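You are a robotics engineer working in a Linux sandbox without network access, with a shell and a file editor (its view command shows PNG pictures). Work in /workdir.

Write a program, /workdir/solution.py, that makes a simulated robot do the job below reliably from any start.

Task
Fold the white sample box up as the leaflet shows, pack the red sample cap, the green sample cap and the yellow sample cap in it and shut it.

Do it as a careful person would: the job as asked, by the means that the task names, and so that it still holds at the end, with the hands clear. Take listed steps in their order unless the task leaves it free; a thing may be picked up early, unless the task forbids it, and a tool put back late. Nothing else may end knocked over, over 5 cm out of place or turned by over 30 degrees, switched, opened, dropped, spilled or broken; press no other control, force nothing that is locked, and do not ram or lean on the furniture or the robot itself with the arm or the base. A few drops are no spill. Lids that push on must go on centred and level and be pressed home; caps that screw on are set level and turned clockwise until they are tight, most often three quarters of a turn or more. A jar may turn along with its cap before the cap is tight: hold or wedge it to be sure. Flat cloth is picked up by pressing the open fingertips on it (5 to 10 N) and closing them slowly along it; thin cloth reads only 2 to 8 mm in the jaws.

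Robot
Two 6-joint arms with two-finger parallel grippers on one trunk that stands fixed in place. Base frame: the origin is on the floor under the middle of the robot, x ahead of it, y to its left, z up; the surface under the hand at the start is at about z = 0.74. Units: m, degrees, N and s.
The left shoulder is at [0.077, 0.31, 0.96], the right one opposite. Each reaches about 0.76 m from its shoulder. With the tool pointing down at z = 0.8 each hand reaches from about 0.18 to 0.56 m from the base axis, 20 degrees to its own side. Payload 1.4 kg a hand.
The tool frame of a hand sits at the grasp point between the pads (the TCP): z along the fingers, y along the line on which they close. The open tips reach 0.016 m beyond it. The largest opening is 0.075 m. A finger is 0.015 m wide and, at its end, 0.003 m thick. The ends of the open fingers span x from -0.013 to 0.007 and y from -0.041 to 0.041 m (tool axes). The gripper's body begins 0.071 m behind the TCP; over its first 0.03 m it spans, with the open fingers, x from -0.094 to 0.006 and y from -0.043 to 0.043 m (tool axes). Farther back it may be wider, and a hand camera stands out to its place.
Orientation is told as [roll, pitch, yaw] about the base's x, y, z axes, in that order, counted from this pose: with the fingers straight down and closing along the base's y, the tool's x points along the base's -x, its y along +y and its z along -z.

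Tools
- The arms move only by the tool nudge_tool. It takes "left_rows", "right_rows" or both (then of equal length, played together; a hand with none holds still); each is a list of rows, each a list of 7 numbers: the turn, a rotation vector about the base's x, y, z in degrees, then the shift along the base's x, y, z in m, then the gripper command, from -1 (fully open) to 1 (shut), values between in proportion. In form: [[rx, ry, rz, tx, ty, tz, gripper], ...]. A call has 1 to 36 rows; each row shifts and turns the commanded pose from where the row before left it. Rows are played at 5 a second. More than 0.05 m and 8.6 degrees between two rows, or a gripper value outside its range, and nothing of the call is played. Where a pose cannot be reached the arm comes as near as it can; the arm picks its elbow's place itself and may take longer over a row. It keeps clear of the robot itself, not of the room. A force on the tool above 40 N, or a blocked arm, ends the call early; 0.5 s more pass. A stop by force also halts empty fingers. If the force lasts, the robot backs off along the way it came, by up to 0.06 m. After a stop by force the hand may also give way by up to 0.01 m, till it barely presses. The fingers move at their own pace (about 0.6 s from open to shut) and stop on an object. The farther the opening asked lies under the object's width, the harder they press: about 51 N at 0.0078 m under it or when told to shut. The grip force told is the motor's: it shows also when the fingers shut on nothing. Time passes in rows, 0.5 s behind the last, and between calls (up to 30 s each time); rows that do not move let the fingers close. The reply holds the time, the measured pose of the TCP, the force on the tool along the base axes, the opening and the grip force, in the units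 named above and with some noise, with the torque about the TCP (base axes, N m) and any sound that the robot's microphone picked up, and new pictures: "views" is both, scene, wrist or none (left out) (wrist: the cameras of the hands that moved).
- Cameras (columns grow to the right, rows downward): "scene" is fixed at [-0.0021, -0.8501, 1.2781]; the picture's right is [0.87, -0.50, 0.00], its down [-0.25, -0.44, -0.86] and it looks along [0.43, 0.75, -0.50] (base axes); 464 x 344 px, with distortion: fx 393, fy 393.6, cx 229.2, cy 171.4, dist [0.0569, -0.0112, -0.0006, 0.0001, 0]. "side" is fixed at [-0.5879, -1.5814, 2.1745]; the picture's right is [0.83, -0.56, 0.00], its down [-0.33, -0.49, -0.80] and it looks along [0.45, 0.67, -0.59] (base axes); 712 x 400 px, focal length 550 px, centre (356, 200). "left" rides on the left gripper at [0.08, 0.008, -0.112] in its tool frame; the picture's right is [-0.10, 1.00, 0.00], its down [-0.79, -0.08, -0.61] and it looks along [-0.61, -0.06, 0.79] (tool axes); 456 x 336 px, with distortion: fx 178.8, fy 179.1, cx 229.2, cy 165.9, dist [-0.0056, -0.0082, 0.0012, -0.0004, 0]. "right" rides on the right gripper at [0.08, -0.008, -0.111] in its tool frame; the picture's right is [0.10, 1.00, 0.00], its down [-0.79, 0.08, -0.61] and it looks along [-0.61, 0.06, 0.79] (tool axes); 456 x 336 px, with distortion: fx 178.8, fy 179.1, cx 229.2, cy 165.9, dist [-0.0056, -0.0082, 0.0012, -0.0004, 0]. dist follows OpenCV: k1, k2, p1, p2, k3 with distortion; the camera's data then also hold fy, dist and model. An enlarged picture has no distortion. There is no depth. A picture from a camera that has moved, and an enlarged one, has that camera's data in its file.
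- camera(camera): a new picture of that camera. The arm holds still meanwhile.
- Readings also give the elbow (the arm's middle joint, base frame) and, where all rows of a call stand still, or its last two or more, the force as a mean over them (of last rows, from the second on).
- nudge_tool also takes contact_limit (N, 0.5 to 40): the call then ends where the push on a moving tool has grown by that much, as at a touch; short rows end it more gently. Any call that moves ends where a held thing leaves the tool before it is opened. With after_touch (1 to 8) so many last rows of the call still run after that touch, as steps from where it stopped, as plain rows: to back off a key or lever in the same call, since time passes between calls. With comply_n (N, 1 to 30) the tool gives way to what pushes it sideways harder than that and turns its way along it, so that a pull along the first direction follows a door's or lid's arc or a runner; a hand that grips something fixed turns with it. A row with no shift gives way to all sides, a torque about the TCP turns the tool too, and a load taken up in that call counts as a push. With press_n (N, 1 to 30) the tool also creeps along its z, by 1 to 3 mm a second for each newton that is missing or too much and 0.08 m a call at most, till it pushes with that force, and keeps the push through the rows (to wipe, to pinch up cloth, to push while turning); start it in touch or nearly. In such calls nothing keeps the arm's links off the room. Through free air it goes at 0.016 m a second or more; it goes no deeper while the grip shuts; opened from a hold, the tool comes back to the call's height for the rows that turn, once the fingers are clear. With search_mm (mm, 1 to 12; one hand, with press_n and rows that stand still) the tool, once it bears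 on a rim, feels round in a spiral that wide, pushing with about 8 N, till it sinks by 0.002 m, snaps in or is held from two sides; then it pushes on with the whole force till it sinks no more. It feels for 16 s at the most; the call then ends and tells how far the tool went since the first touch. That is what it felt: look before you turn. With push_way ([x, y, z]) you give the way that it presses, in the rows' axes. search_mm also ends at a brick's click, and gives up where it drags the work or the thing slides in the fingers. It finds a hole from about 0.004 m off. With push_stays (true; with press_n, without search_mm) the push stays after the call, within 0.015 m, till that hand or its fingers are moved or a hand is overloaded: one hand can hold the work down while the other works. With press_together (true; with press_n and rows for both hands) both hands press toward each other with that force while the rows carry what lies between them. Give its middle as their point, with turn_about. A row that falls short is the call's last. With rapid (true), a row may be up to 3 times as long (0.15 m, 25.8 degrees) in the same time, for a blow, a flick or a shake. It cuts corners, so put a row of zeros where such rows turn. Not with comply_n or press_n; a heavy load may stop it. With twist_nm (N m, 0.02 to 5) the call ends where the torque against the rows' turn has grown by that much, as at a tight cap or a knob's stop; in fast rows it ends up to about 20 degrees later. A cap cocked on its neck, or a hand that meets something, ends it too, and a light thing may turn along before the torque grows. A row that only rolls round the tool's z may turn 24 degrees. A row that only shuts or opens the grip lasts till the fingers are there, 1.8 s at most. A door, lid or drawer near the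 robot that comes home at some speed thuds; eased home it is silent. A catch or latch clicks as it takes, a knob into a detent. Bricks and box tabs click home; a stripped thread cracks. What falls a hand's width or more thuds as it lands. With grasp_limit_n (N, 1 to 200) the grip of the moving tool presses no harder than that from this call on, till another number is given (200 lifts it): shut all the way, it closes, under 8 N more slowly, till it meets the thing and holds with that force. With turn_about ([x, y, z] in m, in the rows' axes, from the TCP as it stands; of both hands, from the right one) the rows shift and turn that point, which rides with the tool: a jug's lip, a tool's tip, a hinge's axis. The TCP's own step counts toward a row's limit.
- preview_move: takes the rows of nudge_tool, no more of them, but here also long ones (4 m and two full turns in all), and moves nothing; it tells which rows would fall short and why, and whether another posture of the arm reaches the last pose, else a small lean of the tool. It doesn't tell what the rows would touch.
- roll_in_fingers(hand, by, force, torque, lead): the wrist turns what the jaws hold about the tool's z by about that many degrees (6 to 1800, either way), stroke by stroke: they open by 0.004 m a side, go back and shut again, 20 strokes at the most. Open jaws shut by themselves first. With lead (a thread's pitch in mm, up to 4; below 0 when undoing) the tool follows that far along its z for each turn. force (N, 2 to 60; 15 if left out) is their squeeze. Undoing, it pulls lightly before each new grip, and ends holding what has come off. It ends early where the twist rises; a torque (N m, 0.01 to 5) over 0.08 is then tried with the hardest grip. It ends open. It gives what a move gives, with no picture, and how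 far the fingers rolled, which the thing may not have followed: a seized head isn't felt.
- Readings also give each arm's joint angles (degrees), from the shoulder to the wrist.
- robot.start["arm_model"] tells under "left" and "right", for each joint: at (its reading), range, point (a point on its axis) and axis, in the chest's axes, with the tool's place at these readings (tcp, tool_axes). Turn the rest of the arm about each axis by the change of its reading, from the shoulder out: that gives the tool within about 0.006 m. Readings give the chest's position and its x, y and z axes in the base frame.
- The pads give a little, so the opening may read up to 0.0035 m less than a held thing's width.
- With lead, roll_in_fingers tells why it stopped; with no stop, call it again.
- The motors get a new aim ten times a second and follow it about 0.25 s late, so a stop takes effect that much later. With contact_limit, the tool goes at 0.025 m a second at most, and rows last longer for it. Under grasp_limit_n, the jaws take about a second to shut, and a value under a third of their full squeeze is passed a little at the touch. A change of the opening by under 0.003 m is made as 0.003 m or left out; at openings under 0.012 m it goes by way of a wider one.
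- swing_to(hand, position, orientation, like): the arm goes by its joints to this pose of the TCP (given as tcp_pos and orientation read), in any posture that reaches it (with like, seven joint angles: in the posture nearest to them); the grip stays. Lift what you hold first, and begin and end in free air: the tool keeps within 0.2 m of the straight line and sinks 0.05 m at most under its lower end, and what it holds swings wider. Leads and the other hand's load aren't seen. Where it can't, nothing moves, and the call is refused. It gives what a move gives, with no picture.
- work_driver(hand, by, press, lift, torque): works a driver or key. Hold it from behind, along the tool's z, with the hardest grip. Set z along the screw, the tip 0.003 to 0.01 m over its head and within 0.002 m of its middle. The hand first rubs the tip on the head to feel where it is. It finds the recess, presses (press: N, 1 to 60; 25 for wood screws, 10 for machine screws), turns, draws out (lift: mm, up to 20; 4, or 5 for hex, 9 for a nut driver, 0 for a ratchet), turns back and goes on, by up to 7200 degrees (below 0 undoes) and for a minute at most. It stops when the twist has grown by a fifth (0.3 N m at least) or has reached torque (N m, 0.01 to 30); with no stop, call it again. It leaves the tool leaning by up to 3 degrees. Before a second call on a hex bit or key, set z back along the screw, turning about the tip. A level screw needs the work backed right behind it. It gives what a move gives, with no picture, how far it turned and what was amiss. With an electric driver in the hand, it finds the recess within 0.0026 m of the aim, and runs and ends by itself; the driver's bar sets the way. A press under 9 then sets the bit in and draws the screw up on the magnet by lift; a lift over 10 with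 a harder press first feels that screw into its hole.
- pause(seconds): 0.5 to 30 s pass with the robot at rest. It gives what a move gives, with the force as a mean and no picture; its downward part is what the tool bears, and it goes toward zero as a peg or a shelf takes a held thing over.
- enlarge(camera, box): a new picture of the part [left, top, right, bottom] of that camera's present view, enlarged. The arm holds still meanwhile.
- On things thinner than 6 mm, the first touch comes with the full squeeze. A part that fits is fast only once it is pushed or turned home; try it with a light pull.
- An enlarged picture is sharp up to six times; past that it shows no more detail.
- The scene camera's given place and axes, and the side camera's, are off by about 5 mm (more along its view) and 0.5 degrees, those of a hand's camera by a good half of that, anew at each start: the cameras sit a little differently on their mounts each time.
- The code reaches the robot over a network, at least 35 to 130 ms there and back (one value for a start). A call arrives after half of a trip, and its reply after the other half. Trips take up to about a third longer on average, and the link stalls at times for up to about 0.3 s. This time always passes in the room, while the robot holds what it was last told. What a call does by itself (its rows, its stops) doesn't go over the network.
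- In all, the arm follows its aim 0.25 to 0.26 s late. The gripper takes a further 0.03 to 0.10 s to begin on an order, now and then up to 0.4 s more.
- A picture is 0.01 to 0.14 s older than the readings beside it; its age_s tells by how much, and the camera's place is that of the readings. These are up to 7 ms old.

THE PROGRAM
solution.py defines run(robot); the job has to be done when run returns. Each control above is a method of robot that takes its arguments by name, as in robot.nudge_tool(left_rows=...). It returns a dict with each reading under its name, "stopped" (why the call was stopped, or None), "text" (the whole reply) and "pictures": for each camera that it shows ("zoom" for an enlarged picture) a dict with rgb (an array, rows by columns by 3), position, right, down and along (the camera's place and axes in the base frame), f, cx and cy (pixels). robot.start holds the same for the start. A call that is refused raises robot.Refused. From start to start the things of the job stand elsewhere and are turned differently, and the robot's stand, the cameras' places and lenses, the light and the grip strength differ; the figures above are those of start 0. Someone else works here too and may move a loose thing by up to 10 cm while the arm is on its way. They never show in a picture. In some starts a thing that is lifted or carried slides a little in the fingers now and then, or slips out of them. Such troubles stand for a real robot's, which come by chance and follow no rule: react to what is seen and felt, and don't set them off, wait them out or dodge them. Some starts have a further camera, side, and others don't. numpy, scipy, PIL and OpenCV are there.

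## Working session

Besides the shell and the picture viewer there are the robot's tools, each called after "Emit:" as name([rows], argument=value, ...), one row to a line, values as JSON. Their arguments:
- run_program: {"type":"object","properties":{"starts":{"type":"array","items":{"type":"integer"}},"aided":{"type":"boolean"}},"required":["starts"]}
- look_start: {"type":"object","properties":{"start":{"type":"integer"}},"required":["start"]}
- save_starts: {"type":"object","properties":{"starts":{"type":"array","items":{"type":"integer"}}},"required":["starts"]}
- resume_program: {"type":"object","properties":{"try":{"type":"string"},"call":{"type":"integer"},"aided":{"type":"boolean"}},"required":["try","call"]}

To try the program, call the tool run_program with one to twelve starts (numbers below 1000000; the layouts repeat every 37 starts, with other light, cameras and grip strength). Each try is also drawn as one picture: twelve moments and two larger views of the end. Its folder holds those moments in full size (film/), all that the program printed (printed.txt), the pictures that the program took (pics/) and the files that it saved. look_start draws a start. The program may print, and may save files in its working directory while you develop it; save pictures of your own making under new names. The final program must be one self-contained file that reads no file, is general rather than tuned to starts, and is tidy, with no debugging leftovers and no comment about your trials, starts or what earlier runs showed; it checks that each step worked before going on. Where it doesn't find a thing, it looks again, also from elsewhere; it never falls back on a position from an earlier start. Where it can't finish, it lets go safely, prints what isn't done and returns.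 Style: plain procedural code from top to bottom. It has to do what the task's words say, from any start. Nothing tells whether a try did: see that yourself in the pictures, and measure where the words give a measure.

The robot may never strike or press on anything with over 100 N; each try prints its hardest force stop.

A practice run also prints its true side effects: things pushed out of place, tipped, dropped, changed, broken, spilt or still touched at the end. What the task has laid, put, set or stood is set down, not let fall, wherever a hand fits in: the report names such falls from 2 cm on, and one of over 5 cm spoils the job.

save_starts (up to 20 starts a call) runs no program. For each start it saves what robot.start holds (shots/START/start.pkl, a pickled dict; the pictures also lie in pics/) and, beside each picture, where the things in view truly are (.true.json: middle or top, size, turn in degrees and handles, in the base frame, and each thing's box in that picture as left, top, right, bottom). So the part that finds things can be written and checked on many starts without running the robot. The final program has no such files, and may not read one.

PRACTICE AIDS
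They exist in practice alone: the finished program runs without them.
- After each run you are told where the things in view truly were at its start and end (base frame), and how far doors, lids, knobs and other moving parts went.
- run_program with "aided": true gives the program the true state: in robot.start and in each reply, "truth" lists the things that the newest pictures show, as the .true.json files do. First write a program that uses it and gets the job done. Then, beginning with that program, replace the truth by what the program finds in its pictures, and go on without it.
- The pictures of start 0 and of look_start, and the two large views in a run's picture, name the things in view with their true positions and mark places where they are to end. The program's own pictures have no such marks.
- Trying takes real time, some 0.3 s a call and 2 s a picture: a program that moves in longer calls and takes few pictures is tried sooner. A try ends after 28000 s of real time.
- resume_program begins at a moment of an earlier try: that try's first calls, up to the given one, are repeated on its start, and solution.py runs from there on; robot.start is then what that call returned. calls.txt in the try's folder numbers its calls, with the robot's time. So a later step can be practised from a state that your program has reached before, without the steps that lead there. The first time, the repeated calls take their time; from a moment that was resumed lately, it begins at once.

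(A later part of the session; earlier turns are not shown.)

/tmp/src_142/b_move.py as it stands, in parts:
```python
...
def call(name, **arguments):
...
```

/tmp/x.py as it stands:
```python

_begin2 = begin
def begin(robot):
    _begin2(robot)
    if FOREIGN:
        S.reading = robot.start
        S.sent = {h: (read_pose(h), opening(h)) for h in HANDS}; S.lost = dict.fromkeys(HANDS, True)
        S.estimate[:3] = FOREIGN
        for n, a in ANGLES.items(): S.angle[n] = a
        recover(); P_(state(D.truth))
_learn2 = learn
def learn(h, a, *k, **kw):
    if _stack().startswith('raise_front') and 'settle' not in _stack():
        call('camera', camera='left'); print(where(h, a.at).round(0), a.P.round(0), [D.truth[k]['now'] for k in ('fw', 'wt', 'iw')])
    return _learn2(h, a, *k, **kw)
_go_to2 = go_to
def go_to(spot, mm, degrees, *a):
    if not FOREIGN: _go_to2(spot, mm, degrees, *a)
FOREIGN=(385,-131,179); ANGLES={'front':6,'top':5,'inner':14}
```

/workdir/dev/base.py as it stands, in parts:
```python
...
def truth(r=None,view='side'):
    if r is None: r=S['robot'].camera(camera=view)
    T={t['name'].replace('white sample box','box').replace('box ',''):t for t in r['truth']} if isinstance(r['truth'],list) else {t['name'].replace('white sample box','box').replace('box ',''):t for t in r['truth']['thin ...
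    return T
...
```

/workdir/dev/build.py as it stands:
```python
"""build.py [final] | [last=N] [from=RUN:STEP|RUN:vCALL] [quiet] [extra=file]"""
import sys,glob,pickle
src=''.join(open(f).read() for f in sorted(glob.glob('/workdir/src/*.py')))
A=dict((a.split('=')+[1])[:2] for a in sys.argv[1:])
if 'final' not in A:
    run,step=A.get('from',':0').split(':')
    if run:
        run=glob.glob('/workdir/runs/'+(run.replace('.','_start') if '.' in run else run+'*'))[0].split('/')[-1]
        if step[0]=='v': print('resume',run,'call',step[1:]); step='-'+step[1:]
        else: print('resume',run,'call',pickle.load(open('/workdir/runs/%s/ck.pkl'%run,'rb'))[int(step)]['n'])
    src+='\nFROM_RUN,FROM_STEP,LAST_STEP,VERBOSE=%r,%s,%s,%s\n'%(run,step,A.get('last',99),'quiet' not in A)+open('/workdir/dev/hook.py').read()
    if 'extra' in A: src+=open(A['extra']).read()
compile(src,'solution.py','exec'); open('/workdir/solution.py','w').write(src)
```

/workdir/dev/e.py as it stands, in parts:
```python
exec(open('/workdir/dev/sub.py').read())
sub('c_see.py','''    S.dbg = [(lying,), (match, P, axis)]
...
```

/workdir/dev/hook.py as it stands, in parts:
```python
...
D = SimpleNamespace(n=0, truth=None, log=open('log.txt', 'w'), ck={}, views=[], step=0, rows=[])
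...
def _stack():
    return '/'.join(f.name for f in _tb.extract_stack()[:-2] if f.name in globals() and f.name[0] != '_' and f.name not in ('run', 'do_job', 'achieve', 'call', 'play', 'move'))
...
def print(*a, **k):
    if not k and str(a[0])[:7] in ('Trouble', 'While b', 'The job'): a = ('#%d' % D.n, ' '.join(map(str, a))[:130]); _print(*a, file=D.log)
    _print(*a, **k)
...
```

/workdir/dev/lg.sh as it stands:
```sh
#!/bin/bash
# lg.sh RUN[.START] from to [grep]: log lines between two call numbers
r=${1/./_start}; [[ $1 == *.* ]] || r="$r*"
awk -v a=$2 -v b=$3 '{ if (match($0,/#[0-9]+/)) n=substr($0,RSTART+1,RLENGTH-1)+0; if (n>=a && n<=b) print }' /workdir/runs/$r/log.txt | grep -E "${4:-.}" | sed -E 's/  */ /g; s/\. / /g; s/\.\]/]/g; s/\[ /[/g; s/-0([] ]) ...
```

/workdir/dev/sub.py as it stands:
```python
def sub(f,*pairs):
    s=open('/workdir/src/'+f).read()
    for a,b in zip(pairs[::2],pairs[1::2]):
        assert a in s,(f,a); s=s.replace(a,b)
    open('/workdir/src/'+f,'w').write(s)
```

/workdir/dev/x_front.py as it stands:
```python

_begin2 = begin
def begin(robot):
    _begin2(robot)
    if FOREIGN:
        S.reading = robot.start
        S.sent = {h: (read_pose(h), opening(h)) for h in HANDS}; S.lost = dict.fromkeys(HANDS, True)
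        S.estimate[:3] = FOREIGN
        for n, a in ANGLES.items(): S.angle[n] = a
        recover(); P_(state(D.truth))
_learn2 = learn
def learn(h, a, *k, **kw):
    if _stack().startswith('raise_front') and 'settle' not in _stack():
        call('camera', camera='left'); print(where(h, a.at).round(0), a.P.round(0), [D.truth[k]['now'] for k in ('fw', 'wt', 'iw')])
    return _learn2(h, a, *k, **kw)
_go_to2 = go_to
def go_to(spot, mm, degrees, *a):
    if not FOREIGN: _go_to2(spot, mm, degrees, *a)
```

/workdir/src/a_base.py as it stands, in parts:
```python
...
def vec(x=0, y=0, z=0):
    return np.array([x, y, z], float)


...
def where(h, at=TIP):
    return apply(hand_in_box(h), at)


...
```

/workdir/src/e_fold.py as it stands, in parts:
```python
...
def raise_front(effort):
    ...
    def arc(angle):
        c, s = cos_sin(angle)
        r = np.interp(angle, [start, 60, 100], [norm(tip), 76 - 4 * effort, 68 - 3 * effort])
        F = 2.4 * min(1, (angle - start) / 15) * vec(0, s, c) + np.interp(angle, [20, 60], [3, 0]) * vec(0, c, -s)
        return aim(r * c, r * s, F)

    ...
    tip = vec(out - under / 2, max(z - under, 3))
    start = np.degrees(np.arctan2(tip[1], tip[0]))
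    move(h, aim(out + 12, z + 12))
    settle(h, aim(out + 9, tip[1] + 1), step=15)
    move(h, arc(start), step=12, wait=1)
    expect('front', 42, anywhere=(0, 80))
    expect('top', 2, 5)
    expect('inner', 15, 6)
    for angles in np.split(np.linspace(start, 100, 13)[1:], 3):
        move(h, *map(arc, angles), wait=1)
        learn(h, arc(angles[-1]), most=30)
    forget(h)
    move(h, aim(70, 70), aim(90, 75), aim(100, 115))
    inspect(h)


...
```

```bash
cd /workdir; for s in 212 213 214 215 216 217 218 219 220 221 222 223; do grep -hE "^1[23]@" runs/149_start$s/log.txt | sed -E "s/^/$s /; s/the (front wall is up|tabs are locked) //; s/[lr]be=[^ ]* //g"; done; dev/lg.sh 149.218 362 432 | grep -v "lag\|CAPS" | sed -E 's/ r \[.*//'
```

```text
212 12@370 x1: box 414,-130,178 (422,-125,179) rs=89 ls=91 rfe=93 lfe=94 fw=43 wt=3 iw=16(14)
212 13@383 x1: box 413,-131,178 (422,-125,179) rs=91 ls=90 rfe=90 lfe=90 fw=89 wt=82 iw=97
213 12@359 x1: box 379,-130,180 (394,-126,181) rs=87 ls=88 rfe=94 lfe=94 fw=44 wt=6 iw=13
213 13@372 x1: box 383,-133,179 (395,-126,180) rs=90 ls=91 rfe=90 lfe=90 fw=91 wt=82(78) iw=97(101)
214 12@332 x1: box 401,-132,178 (405,-136,178) rs=91 ls=89 rfe=94 lfe=94 fw=45 wt=6 iw=12
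214 13@345 x1: box 402,-134,178 (406,-137,178) rs=90 ls=91 rfe=90 lfe=90 fw=89 wt=82 iw=97(99)
215 12@383 x1: box 426,-133,179 (423,-131,180) rs=91 ls=90 rfe=94 lfe=95 fw=43 wt=3 iw=17(14)
215 13@396 x1: box 426,-134,179 (423,-131,180) rs=90 ls=91 rfe=90 lfe=90 fw=90 wt=82 iw=97(100)
216 12@397 x1: box 426,-132,181 (422,-122,183) rs=90 ls=90 rfe=94 lfe=95 fw=44 wt=6 iw=13
216 13@409 x1: box 426,-133,181 (423,-123,183) rs=90 ls=91 rfe=90 lfe=90 fw=89 wt=82 iw=97
217 12@325 x1: box 402,-130,178 (406,-142,177) rs=90 ls=90 rfe=94 lfe=95 fw=44 wt=5 iw=14
217 13@338 x1: box 404,-130,178 (406,-143,177) rs=91 ls=91 rfe=90 lfe=90 fw=89 wt=82 iw=97(100)
218 12@363 x1: box 389,-131,178 (375,-132,178) rs=91 ls=89 rfe=94 lfe=94 fw=46(33) wt=5 iw=13(38)
218 13@375 x5: box 401,-125,183 (388,-125,183) rs=91 ls=93 rfe=94(89) lfe=94(89) fw=48(52) wt=54(34) iw=59(76)
219 12@365 x1: box 398,-135,179 (396,-135,179) rs=91 ls=90 rfe=94 lfe=94 fw=44 wt=5 iw=14
219 13@378 x1: box 399,-137,179 (397,-136,179) rs=90 ls=91 rfe=90 lfe=90 fw=89 wt=82 iw=97
220 12@385 x1: box 397,-124,178 (405,-121,179) rs=90 ls=91 rfe=93 lfe=94 fw=42 wt=3 iw=18(15)
220 13@398 x1: box 397,-125,178 (405,-121,179) rs=91 ls=90 rfe=90 lfe=90 fw=88 wt=82 iw=97
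221 12@644 x1: box 394,-138,180 (404,-136,181) rs=91 ls=91 rfe=94 lfe=93 fw=42 wt=4(9) iw=17(13)
221 13@657 x1: box 394,-140,180 (404,-137,181) rs=91 ls=90 rfe=90 lfe=90 fw=88 wt=82 iw=97(100)
222 12@361 x1: box 383,-129,179 (393,-130,179) rs=92 ls=90 rfe=93 lfe=93 fw=44 wt=2(4) iw=15(12)
222 13@374 x1: box 383,-133,179 (393,-131,179) rs=91 ls=91 rfe=90 lfe=90 fw=88 wt=82(79) iw=97(100)
223 12@433 x1: box 383,-128,180 (381,-127,180) rs=91 ls=90 rfe=94 lfe=92(89) fw=37 wt=5(9) iw=24
223 13@446 x5: box 399,-138,181 (398,-133,182) rs=91 ls=92 rfe=94(89) lfe=92(89) fw=48(52) wt=51(35) iw=57(70)
#363 SEE l stand_side/look/glance ok 88/1.00 box 389,-132,178 (375,-132,178) rs=90 ls=89 rfe=94 rbe=94 lfe=93 lbe=89 iw=15
11@349 a side is upright x1: box 389,-132,178 (375,-132,178) rs=90 ls=89 rfe=94 rbe=94 lfe=93 lbe=89 iw=15
==== step 12 call 363 the front wall is up
 #364 raise_front/travel l [-1 -179 82] w60 F[-2 0 0]
#366 SEE l raise_front/look/glance ok 260/0.92 box 389,-131,178 (375,-132,178) rs=90 ls=89 rfe=94 rbe=94 lfe=94 lbe=89 iw=14
 #367 raise_front l [-2 -181 37] w60 F[0 1 1]
 #368 raise_front/settle l [-1 -179 16] w60 F[0 -1 0]
 #369 raise_front l [1 -162 18] w60 F[1 -4 0]
 #370 raise_front l [0 -135 62] w60 F[1 -3 0]
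 #371 raise_front l [0 -97 89] w60 F[1 -3 2]
 #372 raise_front l [1 -42 83] w60 F[0 -2 4]
 #373 raise_front l [2 -165 123] w60 F[0 -1 0]
#375 SEE l inspect/look/glance ok 353/0.86 box 389,-131,178 (375,-132,178) rs=91 ls=89 rfe=94 rbe=94 lfe=94 lbe=89 fw=46(33) wt=5 iw=13(38)
12@363 the front wall is up x1: box 389,-131,178 (375,-132,178) rs=91 ls=89 rfe=94 rbe=94 lfe=94 lbe=89 fw=46(33) wt=5 iw=13(38)
==== step 13 call 375 the tabs are locked
 #376 lock_front/roll_front/travel l [1 -165 108] w0 F[0 0 0]
#378 SEE l roll_front/look/glance ok 262/0.88 box 388,-132,178 (375,-132,178) rs=91 ls=89 rfe=94 rbe=94 lfe=94 lbe=89 fw=45(33) wt=6 iw=15(38)
 #379 lock_front/roll_front l [-1 -181 39] w0 F[1 0 0]
 #380 lock_front/roll_front/settle l [1 -142 17] w0 F[0 -1 0]
 #381 lock_front/roll_front/trace l [-1 -123 27] w0 F[1 -2 0]
 #382 lock_front/roll_front/trace l [-1 -112 35] w0 F[0 -3 1]
 #383 lock_front/roll_front/trace l [-1 -104 38] w0 F[-2 -3 -1]
 #384 lock_front/roll_front/trace l [0 -95 40] w0 F[0 -2 0]
 #385 lock_front/roll_front/trace l [0 -93 52] w19 F[0 0 -1]
 #386 lock_front/roll_front/trace l [1 -92 54] w34 F[-1 0 0]
 #387 lock_front/roll_front/trace l [2 -89 57] w50 F[-1 -1 -1]
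 #388 lock_front/roll_front/trace l [3 -86 55] w56 F[-1 0 1]
 #389 lock_front/roll_front/trace l [2 -79 50] w59 F[0 -1 1]
 #390 lock_front/roll_front/trace l [3 -77 48] w56 F[0 -2 1]
 #391 lock_front/roll_front/trace l [2 -75 45] w53 F[0 -2 3]
 #392 lock_front/roll_front/trace l [1 -69 47] w50 F[0 -1 2]
 #393 lock_front/roll_front/trace l [0 -69 43] w46 F[1 -3 4]
 #394 lock_front/roll_front l [-3 -71 32] w43 F[2 -1 2]
 #395 lock_front/roll_front l [-5 -76 18] w39 F[-1 2 2]
 #396 lock_front/work_tabs l [-5 -77 17] w37 F[0 2 -1]
 #397 lock_front/work_tabs l [-3 -81 9] w27 F[-2 -1 -2]
 #398 lock_front/work_tabs l [-4 -85 7] w15 F[-2 4 0]
 #399 lock_front/work_tabs l [-3 -86 22] w10 F[2 -6 2]
 #400 lock_front/work_tabs l [-1 -90 6] w12 F[-3 5 1]
 #401 lock_front/work_tabs l [0 -87 23] w11 F[2 -7 3]
 #402 lock_front/work_tabs l [-1 -88 7] w9 F[-3 4 1]
 #403 lock_front/work_tabs l [0 -84 11] w20 F[-1 2 -2]
 #404 lock_front/work_tabs l [2 -88 11] w13 F[-2 5 -4]
 #405 lock_front/work_tabs l [3 -87 27] w10 F[2 -5 3]
 #406 lock_front/work_tabs l [2 -89 10] w9 F[-1 1 0]
 #407 lock_front/work_tabs l [1 -84 13] w20 F[0 1 -1]
 #408 lock_front/work_tabs l [2 -87 13] w13 F[-2 5 0]
 #409 lock_front/work_tabs l [3 -87 25] w11 F[3 -8 3]
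 #410 lock_front/work_tabs l [1 -87 12] w13 F[-2 6 2]
 #411 lock_front/work_tabs l [4 -87 26] w11 F[2 -6 4]
 #412 lock_front/work_tabs l [1 -89 12] w9 F[-1 3 0]
 #413 lock_front/work_tabs l [1 -84 14] w20 F[0 2 0]
 #414 lock_front/work_tabs l [2 -86 13] w14 F[-1 1 -2]
 #415 lock_front/work_tabs l [4 -88 21] w12 F[0 -4 1]
 #416 lock_front/work_tabs l [1 -88 12] w9 F[-2 3 0]
 #417 lock_front/work_tabs l [2 -84 13] w20 F[0 1 0]
 #418 lock_front/work_tabs l [4 -88 13] w13 F[-2 5 -5]
 #419 lock_front/work_tabs l [5 -87 29] w10 F[0 -4 1]
 #420 lock_front/work_tabs l [3 -89 13] w9 F[-1 2 -3]
 #421 lock_front/work_tabs l [3 -84 16] w20 F[0 2 0]
 #422 lock_front/work_tabs l [3 -87 15] w13 F[-3 4 -1]
 #423 lock_front/work_tabs l [5 -87 26] w11 F[1 -7 4]
 #424 lock_front/work_tabs l [3 -89 15] w9 F[-2 2 2]
 #425 lock_front/work_tabs l [2 -85 14] w20 F[0 1 -1]
 #426 lock_front l [0 -80 24] w32 F[1 1 1]
 #427 lock_front l [3 -90 91] w32 F[1 -2 0]
#429 SEE l inspect/look/glance ok 164/0.80 box 391,-127,179 (377,-128,179) rs=91 ls=90 rfe=94(89) rbe=94 lfe=94(89) lbe=89 fw=50 wt=51(34) iw=61(76)
 #430 lock_front/roll_front/travel l [1 -166 103] w0 F[0 1 0]
#432 SEE l roll_front/look/glance ok 180/0.90 box 390,-130,179 (377,-128,179) rs=91 ls=91 rfe=94(89) rbe=94 lfe=94(89) lbe=89 fw=51 wt=50(34) iw=60(76
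```

```bash
cd /workdir && cat > /tmp/x2.py <<'E'
_move2 = move
def move(h, *aims, **k):
    if _stack().startswith('raise_front') and len(aims) == 4 and SPLIT:
        for a in aims:
            _move2(h, a, **k); call('camera', camera='left'); print(' ', (where(h, a.at) - vec(0, -91.6)).round(0), (a.P - vec(0, -91.6)).round(0), [D.truth[k]['now'] for k in ('fw', 'wt', 'iw')])
    else: _move2(h, *aims, **k)
FOREIGN=None; SPLIT=True
E
cat dev/x_front.py /tmp/x2.py > /tmp/x.py; python3 dev/build.py from=149.218:12 last=12 extra=/tmp/x.py; dev/lg.sh 149.218 364 373 lag;  dev/lg.sh 149.223 434 446 "lag|raise"| sed -E 's/ r \[.*//'; dev/lg.sh 149.217 326 337 "lag|raise" | sed -E 's/ r \[.*//'
```

```text
resume 149_start218 call 363
 lag l [1 0.8 0.6] aim [0 -205 4]
 lag l [-0.3 -1.4 0.1] aim [0 -163 49]
 lag l [-0.4 3.7 -6.8] aim [0 -120 69]
 lag l [-0.5 -11.5 -2 ] aim [0 -80 67]
 #434 raise_front/travel l [2 -175 81] w60 F[0 0 0]
#436 SEE l raise_front/look/glance ok 252/0.89 box 383,-129,180 (381,-127,180) rs=91 ls=90 rfe=94 rbe=93 lfe=93(88) lbe=98 iw=12
 #437 raise_front l [0 -177 37] w60 F[0 0 0]
 #438 raise_front/settle l [0 -174 20] w60 F[-1 0 -1]
 lag l [0.6 -4.6 -2.9] aim [0 -205 4]
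 #439 raise_front/settle l [1 -179 16] w60 F[0 1 1]
 lag l [-1.2 0.2 1.4] aim [0 -205 4]
 #440 raise_front l [0 -162 18] w60 F[0 -2 0]
 #441 raise_front l [-1 -137 60] w61 F[0 -4 1]
 lag l [0.7 0.2 2.1] aim [0 -163 49]
 #442 raise_front l [-1 -95 93] w60 F[1 -3 5]
 lag l [0.4 2 -11 ] aim [0 -120 69]
 #443 raise_front l [-1 -40 88] w60 F[0 -1 4]
 lag l [1.8 -14 -6.2] aim [0 -80 67]
 #444 raise_front l [3 -161 125] w60 F[1 1 -1]
#446 SEE l inspect/look/glance ok 308/0.89 box 383,-128,180 (381,-127,180) rs=91 ls=90 rfe=94 rbe=93 lfe=92(89) lbe=98 fw=37 wt=5(9) iw=24
 #326 raise_front/travel l [2 -180 81] w60 F[0 1 -1]
#328 SEE l raise_front/look/glance ok 278/0.92 box 402,-129,178 (406,-142,177) rs=90 ls=89 rfe=94 rbe=95 lfe=94 lbe=87 iw=13
 #329 raise_front l [1 -182 38] w60 F[0 1 0]
 #330 raise_front/settle l [0 -180 19] w60 F[0 0 1]
 lag l [-0.4 2.4 -2.1] aim [0 -205 4]
 #331 raise_front/settle l [2 -180 15] w60 F[0 -1 0]
 lag l [-1.5 1.5 2 ] aim [0 -205 4]
 #332 raise_front l [-1 -162 20] w60 F[0 -3 1]
 #333 raise_front l [-2 -133 63] w60 F[0 -4 0]
 lag l [2.5 -3.8 -0.7] aim [0 -163 49]
 #334 raise_front l [-3 -95 91] w60 F[0 -3 2]
 lag l [3.1 1.6 -9.7] aim [0 -120 69]
 #335 raise_front l [1 -56 79] w60 F[1 -5 3]
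 lag l [-1.5 3.1 1 ] aim [0 -80 67]
 #336 raise_front l [3 -165 125] w60 F[1 -1 -1]
```

Emit:
resume_program(try="149_start218", call=363, aided=true)

```text
start 218: the program ran to its end; ended at 600 s after 41 calls; force stops 0; side effects: none; picture: runs/150_start218/film.png
truly, at the start (base frame, m): white sample box middle [0.501, -0.213, 0.741], turned 156.0 degrees; red sample cap middle [0.474, 0.054, 0.753], turned 105.0 degrees; white sample box inside top [0.5, -0.215, 0.743], turned 156.0 degrees; green sample cap middle [0.395, 0.148, 0.753], turned 138.0 degrees; yellow sample cap middle [0.655, 0.039, 0.753], turned -31.0 degrees; white paste jar middle [0.335, 0.415, 0.759], turned -90.0 degrees; white sample box right side middle [0.399, -0.167, 0.741], turned to 0.0 degrees (shut 90.0, open 0.0); white sample box right back ear middle [0.351, -0.273, 0.741], turned to 0.0 degrees (shut 90.0, open 0.0); white sample box back wall middle [0.453, -0.32, 0.741], turned to -0.0 degrees (shut 90.0, open 0.0); white sample box right front ear middle [0.447, -0.06, 0.741], turned to -0.0 degrees (shut 90.0, open 0.0); white sample box right lid wing middle [0.312, -0.383, 0.741], turned to 0.0 degrees (shut 90.0, open 0.0); purple paste jar middle [0.335, 0.245, 0.759], turned -90.0 degrees; white sample box lid middle [0.406, -0.422, 0.741], turned to 0.0 degrees (shut 90.0, open 0.0); white sample box front wall middle [0.549, -0.106, 0.741], turned to -0.0 degrees (shut 90.0, open 0.0); teal box middle [0.52, 0.33, 0.767], turned -90.0 degrees; white sample box wall top middle [0.561, -0.08, 0.741], turned to -0.0 degrees (shut 90.0, open 0.0)
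truly, at the end (base frame, m): white sample box middle [0.375, -0.132, 0.742], turned 178.0 degrees; red sample cap middle [0.481, 0.161, 0.753], turned 67.0 degrees; white sample box inside top [0.375, -0.134, 0.743], turned 178.0 degrees; green sample cap middle [0.385, 0.162, 0.753], turned 69.0 degrees; yellow sample cap middle [0.655, 0.039, 0.753], turned -31.0 degrees; white sample box inner wall middle [0.381, 0.011, 0.799], turned to 39.5 degrees (shut 90.0, open 0.0); white sample box wall top middle [0.38, 0.004, 0.772], turned to 8.1 degrees (shut 90.0, open 0.0); white sample box right back ear middle [0.314, -0.217, 0.767], turned to 92.8 degrees (shut 90.0, open 0.0); white sample box left back ear middle [0.43, -0.224, 0.768], turned to 88.1 degrees (shut 90.0, open 0.0); white sample box right side middle [0.289, -0.129, 0.767], turned to 90.0 degrees (shut 90.0, open 0.0); white sample box left side middle [0.462, -0.136, 0.767], turned to 88.9 degrees (shut 90.0, open 0.0); white sample box front wall middle [0.379, -0.019, 0.756], turned to 33.2 degrees (shut 90.0, open 0.0); white sample box back wall middle [0.371, -0.25, 0.741], turned to -0.0 degrees (shut 90.0, open 0.0); white sample box right front ear middle [0.321, -0.044, 0.767], turned to 93.7 degrees (shut 90.0, open 0.0); white sample box left front ear middle [0.436, -0.048, 0.768], turned to 92.9 degrees (shut 90.0, open 0.0); white sample box lid middle [0.367, -0.361, 0.741], turned to 0.0 degrees (shut 90.0, open 0.0)
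truly, parts that move: white sample box right side turns from 90 (shut) to 0 (open) degrees: 0 at the start, 0 to 161.4 on the way, 90 at the end; white sample box right back ear turns from 90 (shut) to 0 (open) degrees: 0 at the start, -78.9 to 172 on the way, 92.8 at the end; white sample box back wall turns from 90 (shut) to 0 (open) degrees: -0 at the start, -0.4 to -0 on the way, -0 at the end; white sample box right front ear turns from 90 (shut) to 0 (open) degrees: -0 at the start, -78.9 to 172 on the way, 93.7 at the end; white sample box right lid wing turns from 90 (shut) to 0 (open) degrees: 0 at the start, 0 to 0.1 on the way, 0 at the end; white sample box lid turns from 90 (shut) to 0 (open) degrees: 0 at the start, 0 to 0.3 on the way, 0 at the end; white sample box front wall turns from 90 (shut) to 0 (open) degrees: -0 at the start, -0.3 to 71 on the way, 33.2 at the end; white sample box wall top turns from 90 (shut) to 0 (open) degrees: -0 at the start, -0 to 21 on the way, 8.1 at the end
  [  0. -94.  16.] [  0. -95.  17.] [1.6, 4.8, 19.0]
  [ -0. -86.  30.] [  0. -89.  29.] [5.4, 9.0, 26.4]
  [ -0. -78.  41.] [  0. -81.  40.] [9.4, 11.9, 31.5]
  [ -0. -70.  49.] [  0. -71.  49.] [13.9, 13.9, 34.4]
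[  -0. -161.   49.] [   0. -163.   49.] [13.9, 13.9, 34.4]
  [  0. -66.  55.] [  0. -61.  56.] [17.9, 14.1, 34.7]
  [ -0. -58.  61.] [  0. -50.  62.] [22.7, 15.4, 36.8]
  [ -0. -47.  70.] [  0. -39.  66.] [30.7, 16.9, 39.5]
  [ -0. -32.  78.] [  0. -29.  69.] [41.0, 17.4, 41.8]
[  -0. -124.   78.] [   0. -120.   69.] [41.0, 17.4, 41.8]
  [ -0. -14.  71.] [  0. -18.  71.] [42.0, 21.0, 66.6]
  [-0. -4. 70.] [ 0. -8. 71.] [48.5, 20.9, 72.3]
  [-0. 11. 70.] [ 0.  2. 70.] [61.0, 20.6, 73.9]
  [-0. 22. 69.] [ 0. 12. 67.] [71.0, 19.6, 73.9]
[ -0. -70.  69.] [  0. -80.  67.] [71.0, 19.6, 73.9]
12@363 the front wall is up x1: box 389,-130,178 (375,-132,178) rs=91 ls=90 rfe=94 rbe=94 lfe=94 lbe=89 fw=33 wt=5(8) iw=29(40)
calls 404 clock 600.0
```

```bash
cd /workdir && python3 - <<'E'
exec(open('/workdir/dev/sub.py').read())
sub('e_fold.py','''        r = np.interp(angle, [start, 60, 100], [norm(tip), 76 - 4 * effort, 68 - 3 * effort])
        F = 2.4 * min(1, (angle - start) / 15) * vec(0, s, c) + np.interp(angle, [20, 60], [3, 0]) * vec(0, c, -s)
''','''        r = norm(tip) - np.interp(angle - start, [0, 38, 94], [0, 9, 13])
        F = 2.4 * min(1, (angle - start) / 15) * vec(0, s, c) + np.interp(angle, [10, 40], [3 + effort, 0]) * vec(0, c, -s)
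''','np.linspace(start, 100, 13)','np.linspace(start, 95, 13)')
E
cat dev/x_front.py /tmp/x2.py > /tmp/x.py; python3 dev/build.py from=149.218:12 last=12 extra=/tmp/x.py
```

```text
resume 149_start218 call 363
```

Emit:
resume_program(try="149_start218", call=363, aided=true)

```text
start 218: the program ran to its end; ended at 599 s after 40 calls; force stops 0; side effects: none; picture: runs/151_start218/film.png
truly, at the start (base frame, m): white sample box middle [0.501, -0.213, 0.741], turned 156.0 degrees; red sample cap middle [0.474, 0.054, 0.753], turned 105.0 degrees; white sample box inside top [0.5, -0.215, 0.743], turned 156.0 degrees; green sample cap middle [0.395, 0.148, 0.753], turned 138.0 degrees; yellow sample cap middle [0.655, 0.039, 0.753], turned -31.0 degrees; white paste jar middle [0.335, 0.415, 0.759], turned -90.0 degrees; white sample box right side middle [0.399, -0.167, 0.741], turned to 0.0 degrees (shut 90.0, open 0.0); white sample box right back ear middle [0.351, -0.273, 0.741], turned to 0.0 degrees (shut 90.0, open 0.0); white sample box back wall middle [0.453, -0.32, 0.741], turned to -0.0 degrees (shut 90.0, open 0.0); white sample box right front ear middle [0.447, -0.06, 0.741], turned to -0.0 degrees (shut 90.0, open 0.0); white sample box right lid wing middle [0.312, -0.383, 0.741], turned to 0.0 degrees (shut 90.0, open 0.0); purple paste jar middle [0.335, 0.245, 0.759], turned -90.0 degrees; white sample box lid middle [0.406, -0.422, 0.741], turned to 0.0 degrees (shut 90.0, open 0.0); white sample box front wall middle [0.549, -0.106, 0.741], turned to -0.0 degrees (shut 90.0, open 0.0); teal box middle [0.52, 0.33, 0.767], turned -90.0 degrees; white sample box wall top middle [0.561, -0.08, 0.741],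 turned to -0.0 degrees (shut 90.0, open 0.0)
truly, at the end (base frame, m): white sample box middle [0.375, -0.132, 0.742], turned 178.0 degrees; red sample cap middle [0.481, 0.161, 0.753], turned 67.0 degrees; white sample box inside top [0.375, -0.134, 0.743], turned 178.0 degrees; green sample cap middle [0.385, 0.162, 0.753], turned 69.0 degrees; yellow sample cap middle [0.655, 0.039, 0.753], turned -31.0 degrees; white sample box inner wall middle [0.381, 0.017, 0.8], turned to 15.8 degrees (shut 90.0, open 0.0); white sample box wall top middle [0.38, 0.001, 0.776], turned to 3.2 degrees (shut 90.0, open 0.0); white sample box right back ear middle [0.314, -0.217, 0.767], turned to 92.8 degrees (shut 90.0, open 0.0); white sample box left back ear middle [0.43, -0.224, 0.768], turned to 88.1 degrees (shut 90.0, open 0.0); white sample box right side middle [0.289, -0.129, 0.767], turned to 90.0 degrees (shut 90.0, open 0.0); white sample box left side middle [0.462, -0.136, 0.767], turned to 88.9 degrees (shut 90.0, open 0.0); white sample box front wall middle [0.379, -0.021, 0.758], turned to 39.3 degrees (shut 90.0, open 0.0); white sample box back wall middle [0.371, -0.249, 0.742], turned to -0.0 degrees (shut 90.0, open 0.0); white sample box right front ear middle [0.321, -0.044, 0.767], turned to 93.7 degrees (shut 90.0, open 0.0); white sample box left front ear middle [0.436, -0.048, 0.768], turned to 92.9 degrees (shut 90.0, open 0.0); white sample box lid middle [0.367, -0.361, 0.741], turned to -0.0 degrees (shut 90.0, open 0.0)
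truly, parts that move: white sample box right side turns from 90 (shut) to 0 (open) degrees: 0 at the start, 0 to 90 on the way, 90 at the end; white sample box right back ear turns from 90 (shut) to 0 (open) degrees: 0 at the start, 0 to 92.8 on the way, 92.8 at the end; white sample box back wall turns from 90 (shut) to 0 (open) degrees: -0 at the start, -0 to -0 on the way, -0 at the end; white sample box right front ear turns from 90 (shut) to 0 (open) degrees: -0 at the start, -0 to 93.7 on the way, 93.7 at the end; white sample box right lid wing turns from 90 (shut) to 0 (open) degrees: 0 at the start, 0 to 0 on the way, 0 at the end; white sample box lid turns from 90 (shut) to 0 (open) degrees: 0 at the start, 0 to 0 on the way, -0 at the end; white sample box front wall turns from 90 (shut) to 0 (open) degrees: -0 at the start, -0 to 82.4 on the way, 39.3 at the end; white sample box wall top turns from 90 (shut) to 0 (open) degrees: -0 at the start, -0 to 11.5 on the way, 3.2 at the end
  [  1. -93.  16.] [  0. -97.  16.] [2.5, 4.7, 18.8]
  [  0. -87.  30.] [  0. -92.  29.] [6.3, 7.8, 24.1]
  [  1. -83.  39.] [  0. -86.  40.] [10.3, 9.4, 26.4]
  [  1. -77.  47.] [  0. -78.  50.] [14.0, 11.2, 29.1]
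[   1. -168.   47.] [   0. -169.   50.] [14.0, 11.2, 29.1]
  [  1. -69.  59.] [  0. -69.  59.] [21.8, 11.4, 29.3]
  [  1. -61.  68.] [  0. -60.  68.] [28.8, 11.4, 29.2]
  [  1. -51.  76.] [  0. -50.  75.] [36.5, 11.4, 29.2]
  [  1. -37.  85.] [  0. -39.  80.] [48.0, 11.0, 28.3]
[   1. -128.   85.] [   0. -131.   80.] [48.0, 11.0, 28.3]
  [  1. -28.  88.] [  0. -28.  84.] [53.7, 11.2, 29.2]
  [  0. -13.  91.] [  0. -16.  87.] [63.0, 11.5, 29.6]
  [ 1. -1. 91.] [ 0. -4. 87.] [72.3, 10.6, 27.8]
  [ 0. 14. 90.] [ 0.  8. 87.] [82.4, 10.6, 27.8]
[  0. -78.  90.] [  0. -84.  87.] [82.4, 10.6, 27.8]
12@363 the front wall is up x1: box 389,-131,178 (375,-132,178) rs=91 ls=90 rfe=94 rbe=94 lfe=94 lbe=89 fw=40 wt=2 iw=15
calls 403 clock 599.1
```

```bash
cd /workdir && sed -n '/^def fold_flap/,$p' src/f_lid.py; W=170 dev/lg.sh 149.222 634 700 | grep -v "CAPS" | sed -E 's/ r[sbf]e?=[^ ]*//g; s/ l[sbf]e=[^ ]*//g; s/ (ls|wt|iw)=[^ ]*//g'
```

```text
def fold_flap(effort):
    C, L = vec(0, 316), 43
    go_to(S.lid_spot, 30, 10)
    crease('flap', C, L, pointing(0), 25)
    release('right')
    travel('right', Aim(vec(0, 340, 110), pointing(0, (0, 8)), 35))
    hold('left', vec(5, 188, 3), pointing(0, (12, -34)), 16)
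    push_over('right', 'flap', C, L, pointing(0, (0, 8)), 35, 125 + 10 * effort, 4.8)
    inspect('right')


def across(angle):
    return vec(0, *cos_sin(angle))


def on_lid(angle, along, off=0.):
    """A point along the lid, and off its inner face, when back wall and lid together have turned by that angle."""
    return vec(0, 91.6, 1.5) + 51 * across(min(90, 0.84 * angle)) + along * across(angle) + off * across(angle + 90)


def lid_angle():
    return S.angle['back'] + S.angle['lid']


def steady_tray():
    """Rest the left hand's fingers on the front wall, out of the lid's way."""
    a = Aim(vec(0, -85, 55), pointing(90, (0, -43)), at=vec(-18, 0, 3))
    release('left')
    travel('left', shifted(a, 50 * Z))
    look('left')
    settle('left', shifted(a, 10 * Z))
    move('left', a._replace(F=-2 * Z), step=4, wait=1)
    move('left', a._replace(F=vec(0, 1.5, -11)), step=15, wait=1)


def lift_lid(effort):
    """Raise the lid by its flap, so that it stays off the table."""
    def aim(angle, w=0, force=0.):
        R = pointing(0, (min(25, 0.6 * angle), 0), (0, 90 - 0.8 * angle - S.angle['flap']))
        return Aim(on_lid(angle, 173.4) + 24 * across(angle + S.angle['flap']), R, w, force * across(angle + 90))

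    start = lid_angle()
    travel('right', shifted(aim(start, 36), 55 * Z))
    look('right')
    settle('right', shifted(aim(start, 36), 35 * across(start + S.angle['flap'])), times=1)
    move('right', aim(start, 36), wait=1)
    move('right', aim(start), wait=5, grasp_limit_n=12)
    if not 0.3 < opening('right') < 9:
        raise Mishap('the flap is not in the jaws')
    expect('back', 10, anywhere=(0, 60))
    expect('lid', 3, anywhere=(-20, 40))
    move('right', *[aim(a, 0, 0.7) for a in np.linspace(start, 55, 9)[1:]], wait=15)
    move('right', *map(aim, (44, 33, 22)), wait=1)
    move('right', aim(22, 40), wait=2, grasp_limit_n=200)
    move('right', shifted(aim(22, 40), 45 * across(22 + S.angle['flap'])))
    inspect('right')


def swing_lid():
    """Push the lid over from behind; the hand opens as it goes, so that one finger stays behind the back wall.

    A lid that is creased already would set its wings on the ears, so then the back wall is pushed upright first.
    """
    def aim(angle):
        R, w = pointing(0, (0, np.interp(angle, [50, 110], [45, 25]))), np.interp(angle, [55, 110], [0, 54])
        along = np.interp(angle, [50, 120], [150, 48])
        P = on_lid(angle, along, -4) if angle > 45 else on_lid(angle, 173.4) - 45 * across(45) - 5 * across(135)
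        way = across(angle + 90 if angle < 120 else np.interp(angle, [120, 140], [235, 265]))
        return Aim(P, R, w, np.interp(angle, [0, 90, 180], [40, 120, 190]) / along * way, fingertip(R, -Y, w))

    def low(y, z, lean, w, forward=0., down=0.):
        R = pointing(0, (0, lean))
        return Aim(vec(0, y, z), R, w, vec(0, -forward, -down), fingertip(R, -Y, w))

    edge = Aim(vec(0, 316), pointing(0, (0, 45)))
    travel('right', shifted(edge, vec(0, 45, 72)))
    if S.angle['lid'] > 30:
        settle('right', low(185, 48, 48, 0))
        path = [low(*step) for step in ((131, 50, 48, 0), (111, 56, 46, 0, 1.5), (90, 61, 42, 0, 2.5, 0.5),
                                        (73, 72, 34, 30, 3, 1), (60, 77, 28, 54, 2.5, 2))] + [aim(154)]
    else:
        settle('right', shifted(edge, vec(0, 20, 6.5)))
        move('right', shifted(edge, vec(0, -20, 5.5)), step=10, wait=1)
        path = [aim(angle) for angle in (25, 45, 65, 85, 103, 120, 133, 145, 154)]
    expect('back', 50, anywhere=(0, 100))
    expect('lid', 50, anywhere=(-10, 100))
    trace('right', path, gain=0.6, most=30, limit=20)
    forget('right')
    move('right', aim(154)._replace(P=where('right', aim(154).at), F=-4 * Z), wait=1)


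def leave_tray():
    """Take the left hand off the front wall; the box may then slide with the right hand, which keeps the lid down."""
    forget('left')
    before = where('right')
    way = ((-66, 63), (-66, 70), (-140, 80))
    move('left', *[Aim(vec(0, y, z), pointing(90, (0, -43)), at=TIP + 6 * X) for y, z in way], wait=3)
    S.estimate[:2] += box_frame()[:2, :2] @ (where('right') - before)[:2]


def behind_box(force=0.):
    return Aim(vec(0, 95.5, 44), pointing(0, (0, 40)), F=-force * Y)


def tuck(start):
    """Lay a finger flat against the flap to bend it in, and lower the lid with the other; the right hand backs the box.

    Once the flap is behind the front wall the jaws open, which frees the finger from under the lid's edge.
    """
    def aim(angle, along, tilt, w=75, forward=0., down=0.):
        R = pointing(0, (8, 0), (0, min(180 - angle - tilt, 8)))
        return Aim(on_lid(angle, along, -2), R, w, forward * across(angle + 180) - down * Z, fingertip(R, Y, w))

    bend = ((157, 128, 20, 75, 0.5, 1, 1.5), (157, 118, 22, 66, 3, 1, 3.5), (157, 106, 23, 63, 6, 1.5, 6),
            (163, 106, 23, 63, 6, 1.5, 6), (170, 106, 22, 63, 6, 2, 6), (170, 110, 20, 63, 1.5, 2, 2.5))
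    lower = ((170.5, 114, 14.5, 75, 0, 2, 1.5), (172, 118, 7, 75, 0, 2, 1), (175, 120, -1, 75, 0, 2, 0.5),
             (179, 120, -8, 75, 0, 3, 0))
    travel('left', shifted(aim(128, 140, 20), vec(0, -170, 40)))
    move('left', shifted(aim(128, 140, 20), 35 * Z))
    settle('left', aim(128, 140, 20))
    move('left', aim(138, 138, 20), aim(148, 135, 20, down=0.5), aim(157, 132, 20, down=1), step=10, wait=1)
    forget('right')
    move('right', shifted(behind_box(), vec(0, 18, 46)), shifted(behind_box(), 15 * Y))
    settle('right', shifted(behind_box(), 9 * Y), times=1)
    for angle, *step, back in bend + lower if start < 169.5 else lower[1:]:
        a = aim(max(angle, min(start, 167)), *step)
        play({'left': [command('left', a)], 'right': [command('right', behind_box(back))]}, step=10, wait=1)
        S.bias['left'][2] -= 0.6 * np.clip(where('left', a.at)[2] - a.P[2] - 1, 0, 4)
    move('right', shifted(behind_box(), vec(0, 35, 8)), shifted(behind_box(), vec(0, 70, 20)))
    call('pause', seconds=4)
    move('left', aim(177, 120, -8), aim(173, 120, -8), step=4, wait=1)
    move('left', aim(160, 130, 12), shifted(aim(160, 130, 12), vec(0, -110, 50)))
    may_have_moved(10, 2)


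def see_lid():
    """A box that is shut, or nearly, shows no cap and has the outline of one. Any other lid has sprung open."""
    park('right')
    for a in (Aim(vec(75, -75, 160), pointing(-45, (17, -17))), Aim(vec(110, -190, 170), pointing(0))):
        travel('left', a)
        view = take_view('left')
        S.unknown.clear()
        for name, angle, doubt in (('back', 88, 2), ('lid', 90, 4), ('flap', 88, 0)):
            expect(name, angle, doubt)
        if not see_caps([view]) and absorb(view, 0.85):
            return
        expect('back', 48, anywhere=(0, 100))
        expect('lid', 40, anywhere=(-10, 100))
        expect('flap', 55, 10)
    a = Aim(vec(15, -90, 165), pointing(0), 75)
    travel('left', a._replace(R=eased('left', a)))
    look('left')


def is_shut():
    if not known('back', 'lid'):
        see_lid()
    return known('back', 'lid') and lid_angle() > 175.5


def shut_lid(effort):
    """A lid that stays nearly shut, as with its flap on top of the front wall, only has to be tucked in again."""
    start = lid_angle() if known('back', 'lid') else 0
    if start > 158:
        travel('right', shifted(behind_box(), vec(0, 30, 60)))
        expect('lid', 90, anywhere=(-10, 100))
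    else:
        go_to(S.shutting_spot, 20, 10)
        steady_tray()
        if lid_angle() < 8:
            lift_lid(effort)
        swing_lid()
        leave_tray()
    tuck(start)
#635 SEE r lift_lid/inspect/look/glance ok 247/0.88 box 389,23,179 (398,24,179) fw=90 bw=10 l=2(-1) lf=60(57) rlw=86 l
 #636 shut_lid/swing_lid/travel r [-2 363 73] w0 F[0 1 0]
 #637 shut_lid/swing_lid/settle r [-3 339 8] w0 F[0 0 0]
 lag r [2.7 -2.9 -1.8] aim [0 336 6]
 #638 shut_lid/swing_lid/settle r [2 335 4] w0 F[1 0 1]
 lag r [-1.8 0.6 2.5] aim [0 336 6]
 #639 shut_lid/swing_lid r [1 296 3] w0 F[0 1 0]
 #640 shut_lid/swing_lid/trace r [-1 270 57] w0 F[-1 1 0]
 lag r [1.2 -2 1.1] aim [0 268 58]
 #641 shut_lid/swing_lid/trace r [0 226 119] w0 F[-1 2 -1]
 lag r [0.1 0 0.9] aim [0 226 120]
 #642 shut_lid/swing_lid/trace r [0 182 154] w10 F[0 1 1]
 lag r [-0.3 0.9 0.5] aim [0 179 158]
 #643 shut_lid/swing_lid/trace r [0 131 146] w30 F[0 1 0]
 lag r [-0.3 1.9 -5.9] aim [0 120 148]
 #644 shut_lid/swing_lid/trace r [0 99 117] w47 F[0 0 0]
 lag r [0.2 3.9 -3.6] aim [0 82 124]
 #645 shut_lid/swing_lid/trace r [-1 100 81] w54 F[0 4 2]
 lag r [0.9 -4.6 4.6] aim [0 71 96]
 #646 shut_lid/swing_lid/trace r [-1 92 75] w54 F[1 3 4]
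 lag r [0.7 -5.7 4.2] aim [0 62 90]
 #647 shut_lid/swing_lid/trace r [0 88 72] w54 F[0 5 6]
 lag r [0.6 -8.7 0 ] aim [0 55 83]
 #648 shut_lid/swing_lid/trace r [0 87 72] w53 F[2 8 9]
 lag r [0.5 -11.8 -5.8] aim [0 50 77]
 #649 shut_lid/swing_lid r [-1 94 69] w54 F[-1 0 3]
 #650 shut_lid/leave_tray l [1 -144 77] w0 F[0 0 0]
 #651 shut_lid/tuck/travel l [2 -200 211] w75 F[0 -1 0]
 #652 shut_lid/tuck l [1 -29 207] w75 F[0 0 0]
 #653 shut_lid/tuck/settle l [3 -29 171] w75 F[0 -1 0]
 lag l [-2.5 -1.1 -2.9] aim [0 7 164]
 #654 shut_lid/tuck/settle l [-1 -29 173] w75 F[0 1 0]
 lag l [0.9 -0.9 -3.8] aim [0 7 164]
 #655 shut_lid/tuck l [-4 -30 134] w75 F[1 3 9]
 #656 shut_lid/tuck r [-3 112 47] w0 F[0 1 1]
 #657 shut_lid/tuck/settle r [-1 106 46] w0 F[0 0 0]
 lag r [0.9 -1.4 -2.4] aim [0 104 44]
 #658 shut_lid/tuck l [-4 -29 134] w75 F[2 1 10] r [0 91 45] w0 F[1 0 0]
 #659 shut_lid/tuck l [-4 -7 129] w66 F[2 -2 9] r [-1 88 48] w0 F[1 2 1]
#660 STOP shut_lid/tuck stopped in row 2 (left hand): the held thing left the tool; the commanded pose is now the 
 #660 shut_lid/tuck l [-6 7 123] w64 F[0 -1 1] r [-1 84 51] w0 F[0 1 0]
#660 Trouble before the lid is shut: stopped in row 2 (left hand): the held thing left the tool; the commanded pose is now the measured
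 #661 recover/back_off l [-7 10 126] w65 F[1 -1 3]
 #662 recover/back_off l [-8 9 126] w65 F[0 0 4]
 #663 recover/back_off r [-1 84 51] w0 F[0 1 0]
 #664 recover/back_off r [-1 83 104] w0 F[1 -1 0]
 #665 recover/overlook/travel l [124 -306 201] w75 F[1 0 0]
 #666 SWING overlook/travel/take_stock l [-1 -1 0]
 #669 recover/overlook/travel r [116 104 204] w75 F[0 1 0]
 #670 SWING overlook/travel/take_stock r [0 1 -1]
 #673 recover/overlook/travel r [112 405 205] w75 F[1 0 -1]
 #676 recover/overlook/travel l [123 -150 208] w75 F[-1 -1 0]
#668 SEE l recover/find_box NO 9/0.05 box 388,23,179 (299,224,130) fw=90 bw=50? l=50?(33) lf=60 rlw=86(83) llw=94
#672 SEE r recover/find_box NO 39/0.17 box 388,23,179 (299,224,130) fw=90 bw=50? l=50?(33) lf=60 rlw=86(83) llw=94
#675 SEE r recover/find_box NO 0/0.00 box 388,23,179 (299,224,130) fw=90 bw=50? l=50?(33) lf=60 rlw=86(83) llw=94
#678 SEE l recover/find_box NO 31/0.13 box 388,23,179 (329,104,135) fw=90 bw=50?(76) l=50?(33) lf=60(85) rlw=86(83) ll
#668 SEE l recover/find_box/search ok 108/0.69 box 280,214,219 (299,224,130) fw=90 bw=50? l=50?(33) lf=60 rlw=86(83) l
#672 SEE r recover/find_box ok 96/0.83 box 299,246,220 (299,224,130) fw=90 bw=61 l=50?(33) lf=60 rlw=86(83) llw=94
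#675 SEE r recover/find_box NO 0/0.00 box 299,246,220 (299,224,130) fw=90 bw=61 l=50?(33) lf=60 rlw=86(83) llw=94
#678 SEE l recover/find_box NO 38/0.14 box 299,246,220 (329,104,135) fw=90 bw=61(76) l=50?(33) lf=60(85) rlw=86(83) ll
#679 REACH is_shut/see_lid/travel left  row 8 (row 8: the arm would meet the robot's body; short by 0.012 m and 2.0 degrees)
 #679 is_shut/see_lid/travel l [75 -49 167] w0 F[0 0 0]
#680 REACH is_shut/see_lid/travel left  row 1 (row 1: the arm would meet the robot's body; short by 0.027 m and 5.0 degrees)
 #680 is_shut/see_lid/travel l [75 -48 168] w0 F[0 0 0]
#681 REACH is_shut/see_lid/travel left  row 1 (row 1: the arm would meet the robot's body; short by 0.026 m and 5.0 degrees)
 #681 is_shut/see_lid/travel l [75 -48 168] w0 F[0 1 1]
#682 REACH is_shut/see_lid/travel left  row 1 (row 1: the arm would meet the robot's body; short by 0.026 m and 5.0 degrees)
 #682 is_shut/see_lid/travel l [75 -49 168] w0 F[0 0 0]
#682 Trouble before the lid is shut: it found no way there; nothing moved
 #683 recover/back_off l [75 -49 168] w0 F[-1 1 0]
 #684 recover/back_off l [75 -49 168] w0 F[0 0 0]
 #685 recover/back_off r [425 461 205] w75 F[0 0 0]
 #686 recover/back_off r [425 461 205] w75 F[1 0 0]
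 #687 recover/overlook/travel l [-32 -84 204] w75 F[0 1 0]
 #688 SWING overlook/travel/take_stock l [-1 1 0]
 #691 recover/overlook/travel r [233 233 204] w75 F[1 0 0]
 #694 recover/overlook/travel r [425 461 204] w75 F[0 0 -1]
 #697 recover/overlook/travel l [53 15 204] w75 F[1 0 -1]
#690 SEE l recover/find_box NO 26/0.16 box 299,246,220 (331,104,135) fw=90 bw=61 l=50? lf=60 rlw=86(83) llw=94
#693 SEE r recover/find_box ok 79/0.45 box 275,250,224 (331,104,135) fw=90 bw=61(48) l=50(19) lf=60 rlw=86(83) llw=94
#696 SEE r recover/find_box NO 0/0.00 box 275,250,224 (331,104,135) fw=90 bw=61 l=50 lf=60 rlw=86(83) llw=94
#699 SEE l recover/find_box NO 45/0.18 box 275,250,224 (331,104,135) fw=90 bw=61 l=50(19) lf=60 rlw=86(83) llw=94
#699 Trouble before the lid is shut: the box is not seen
 #700 recover/back_off l [52 16 204] w75 F[1 1 0]
```

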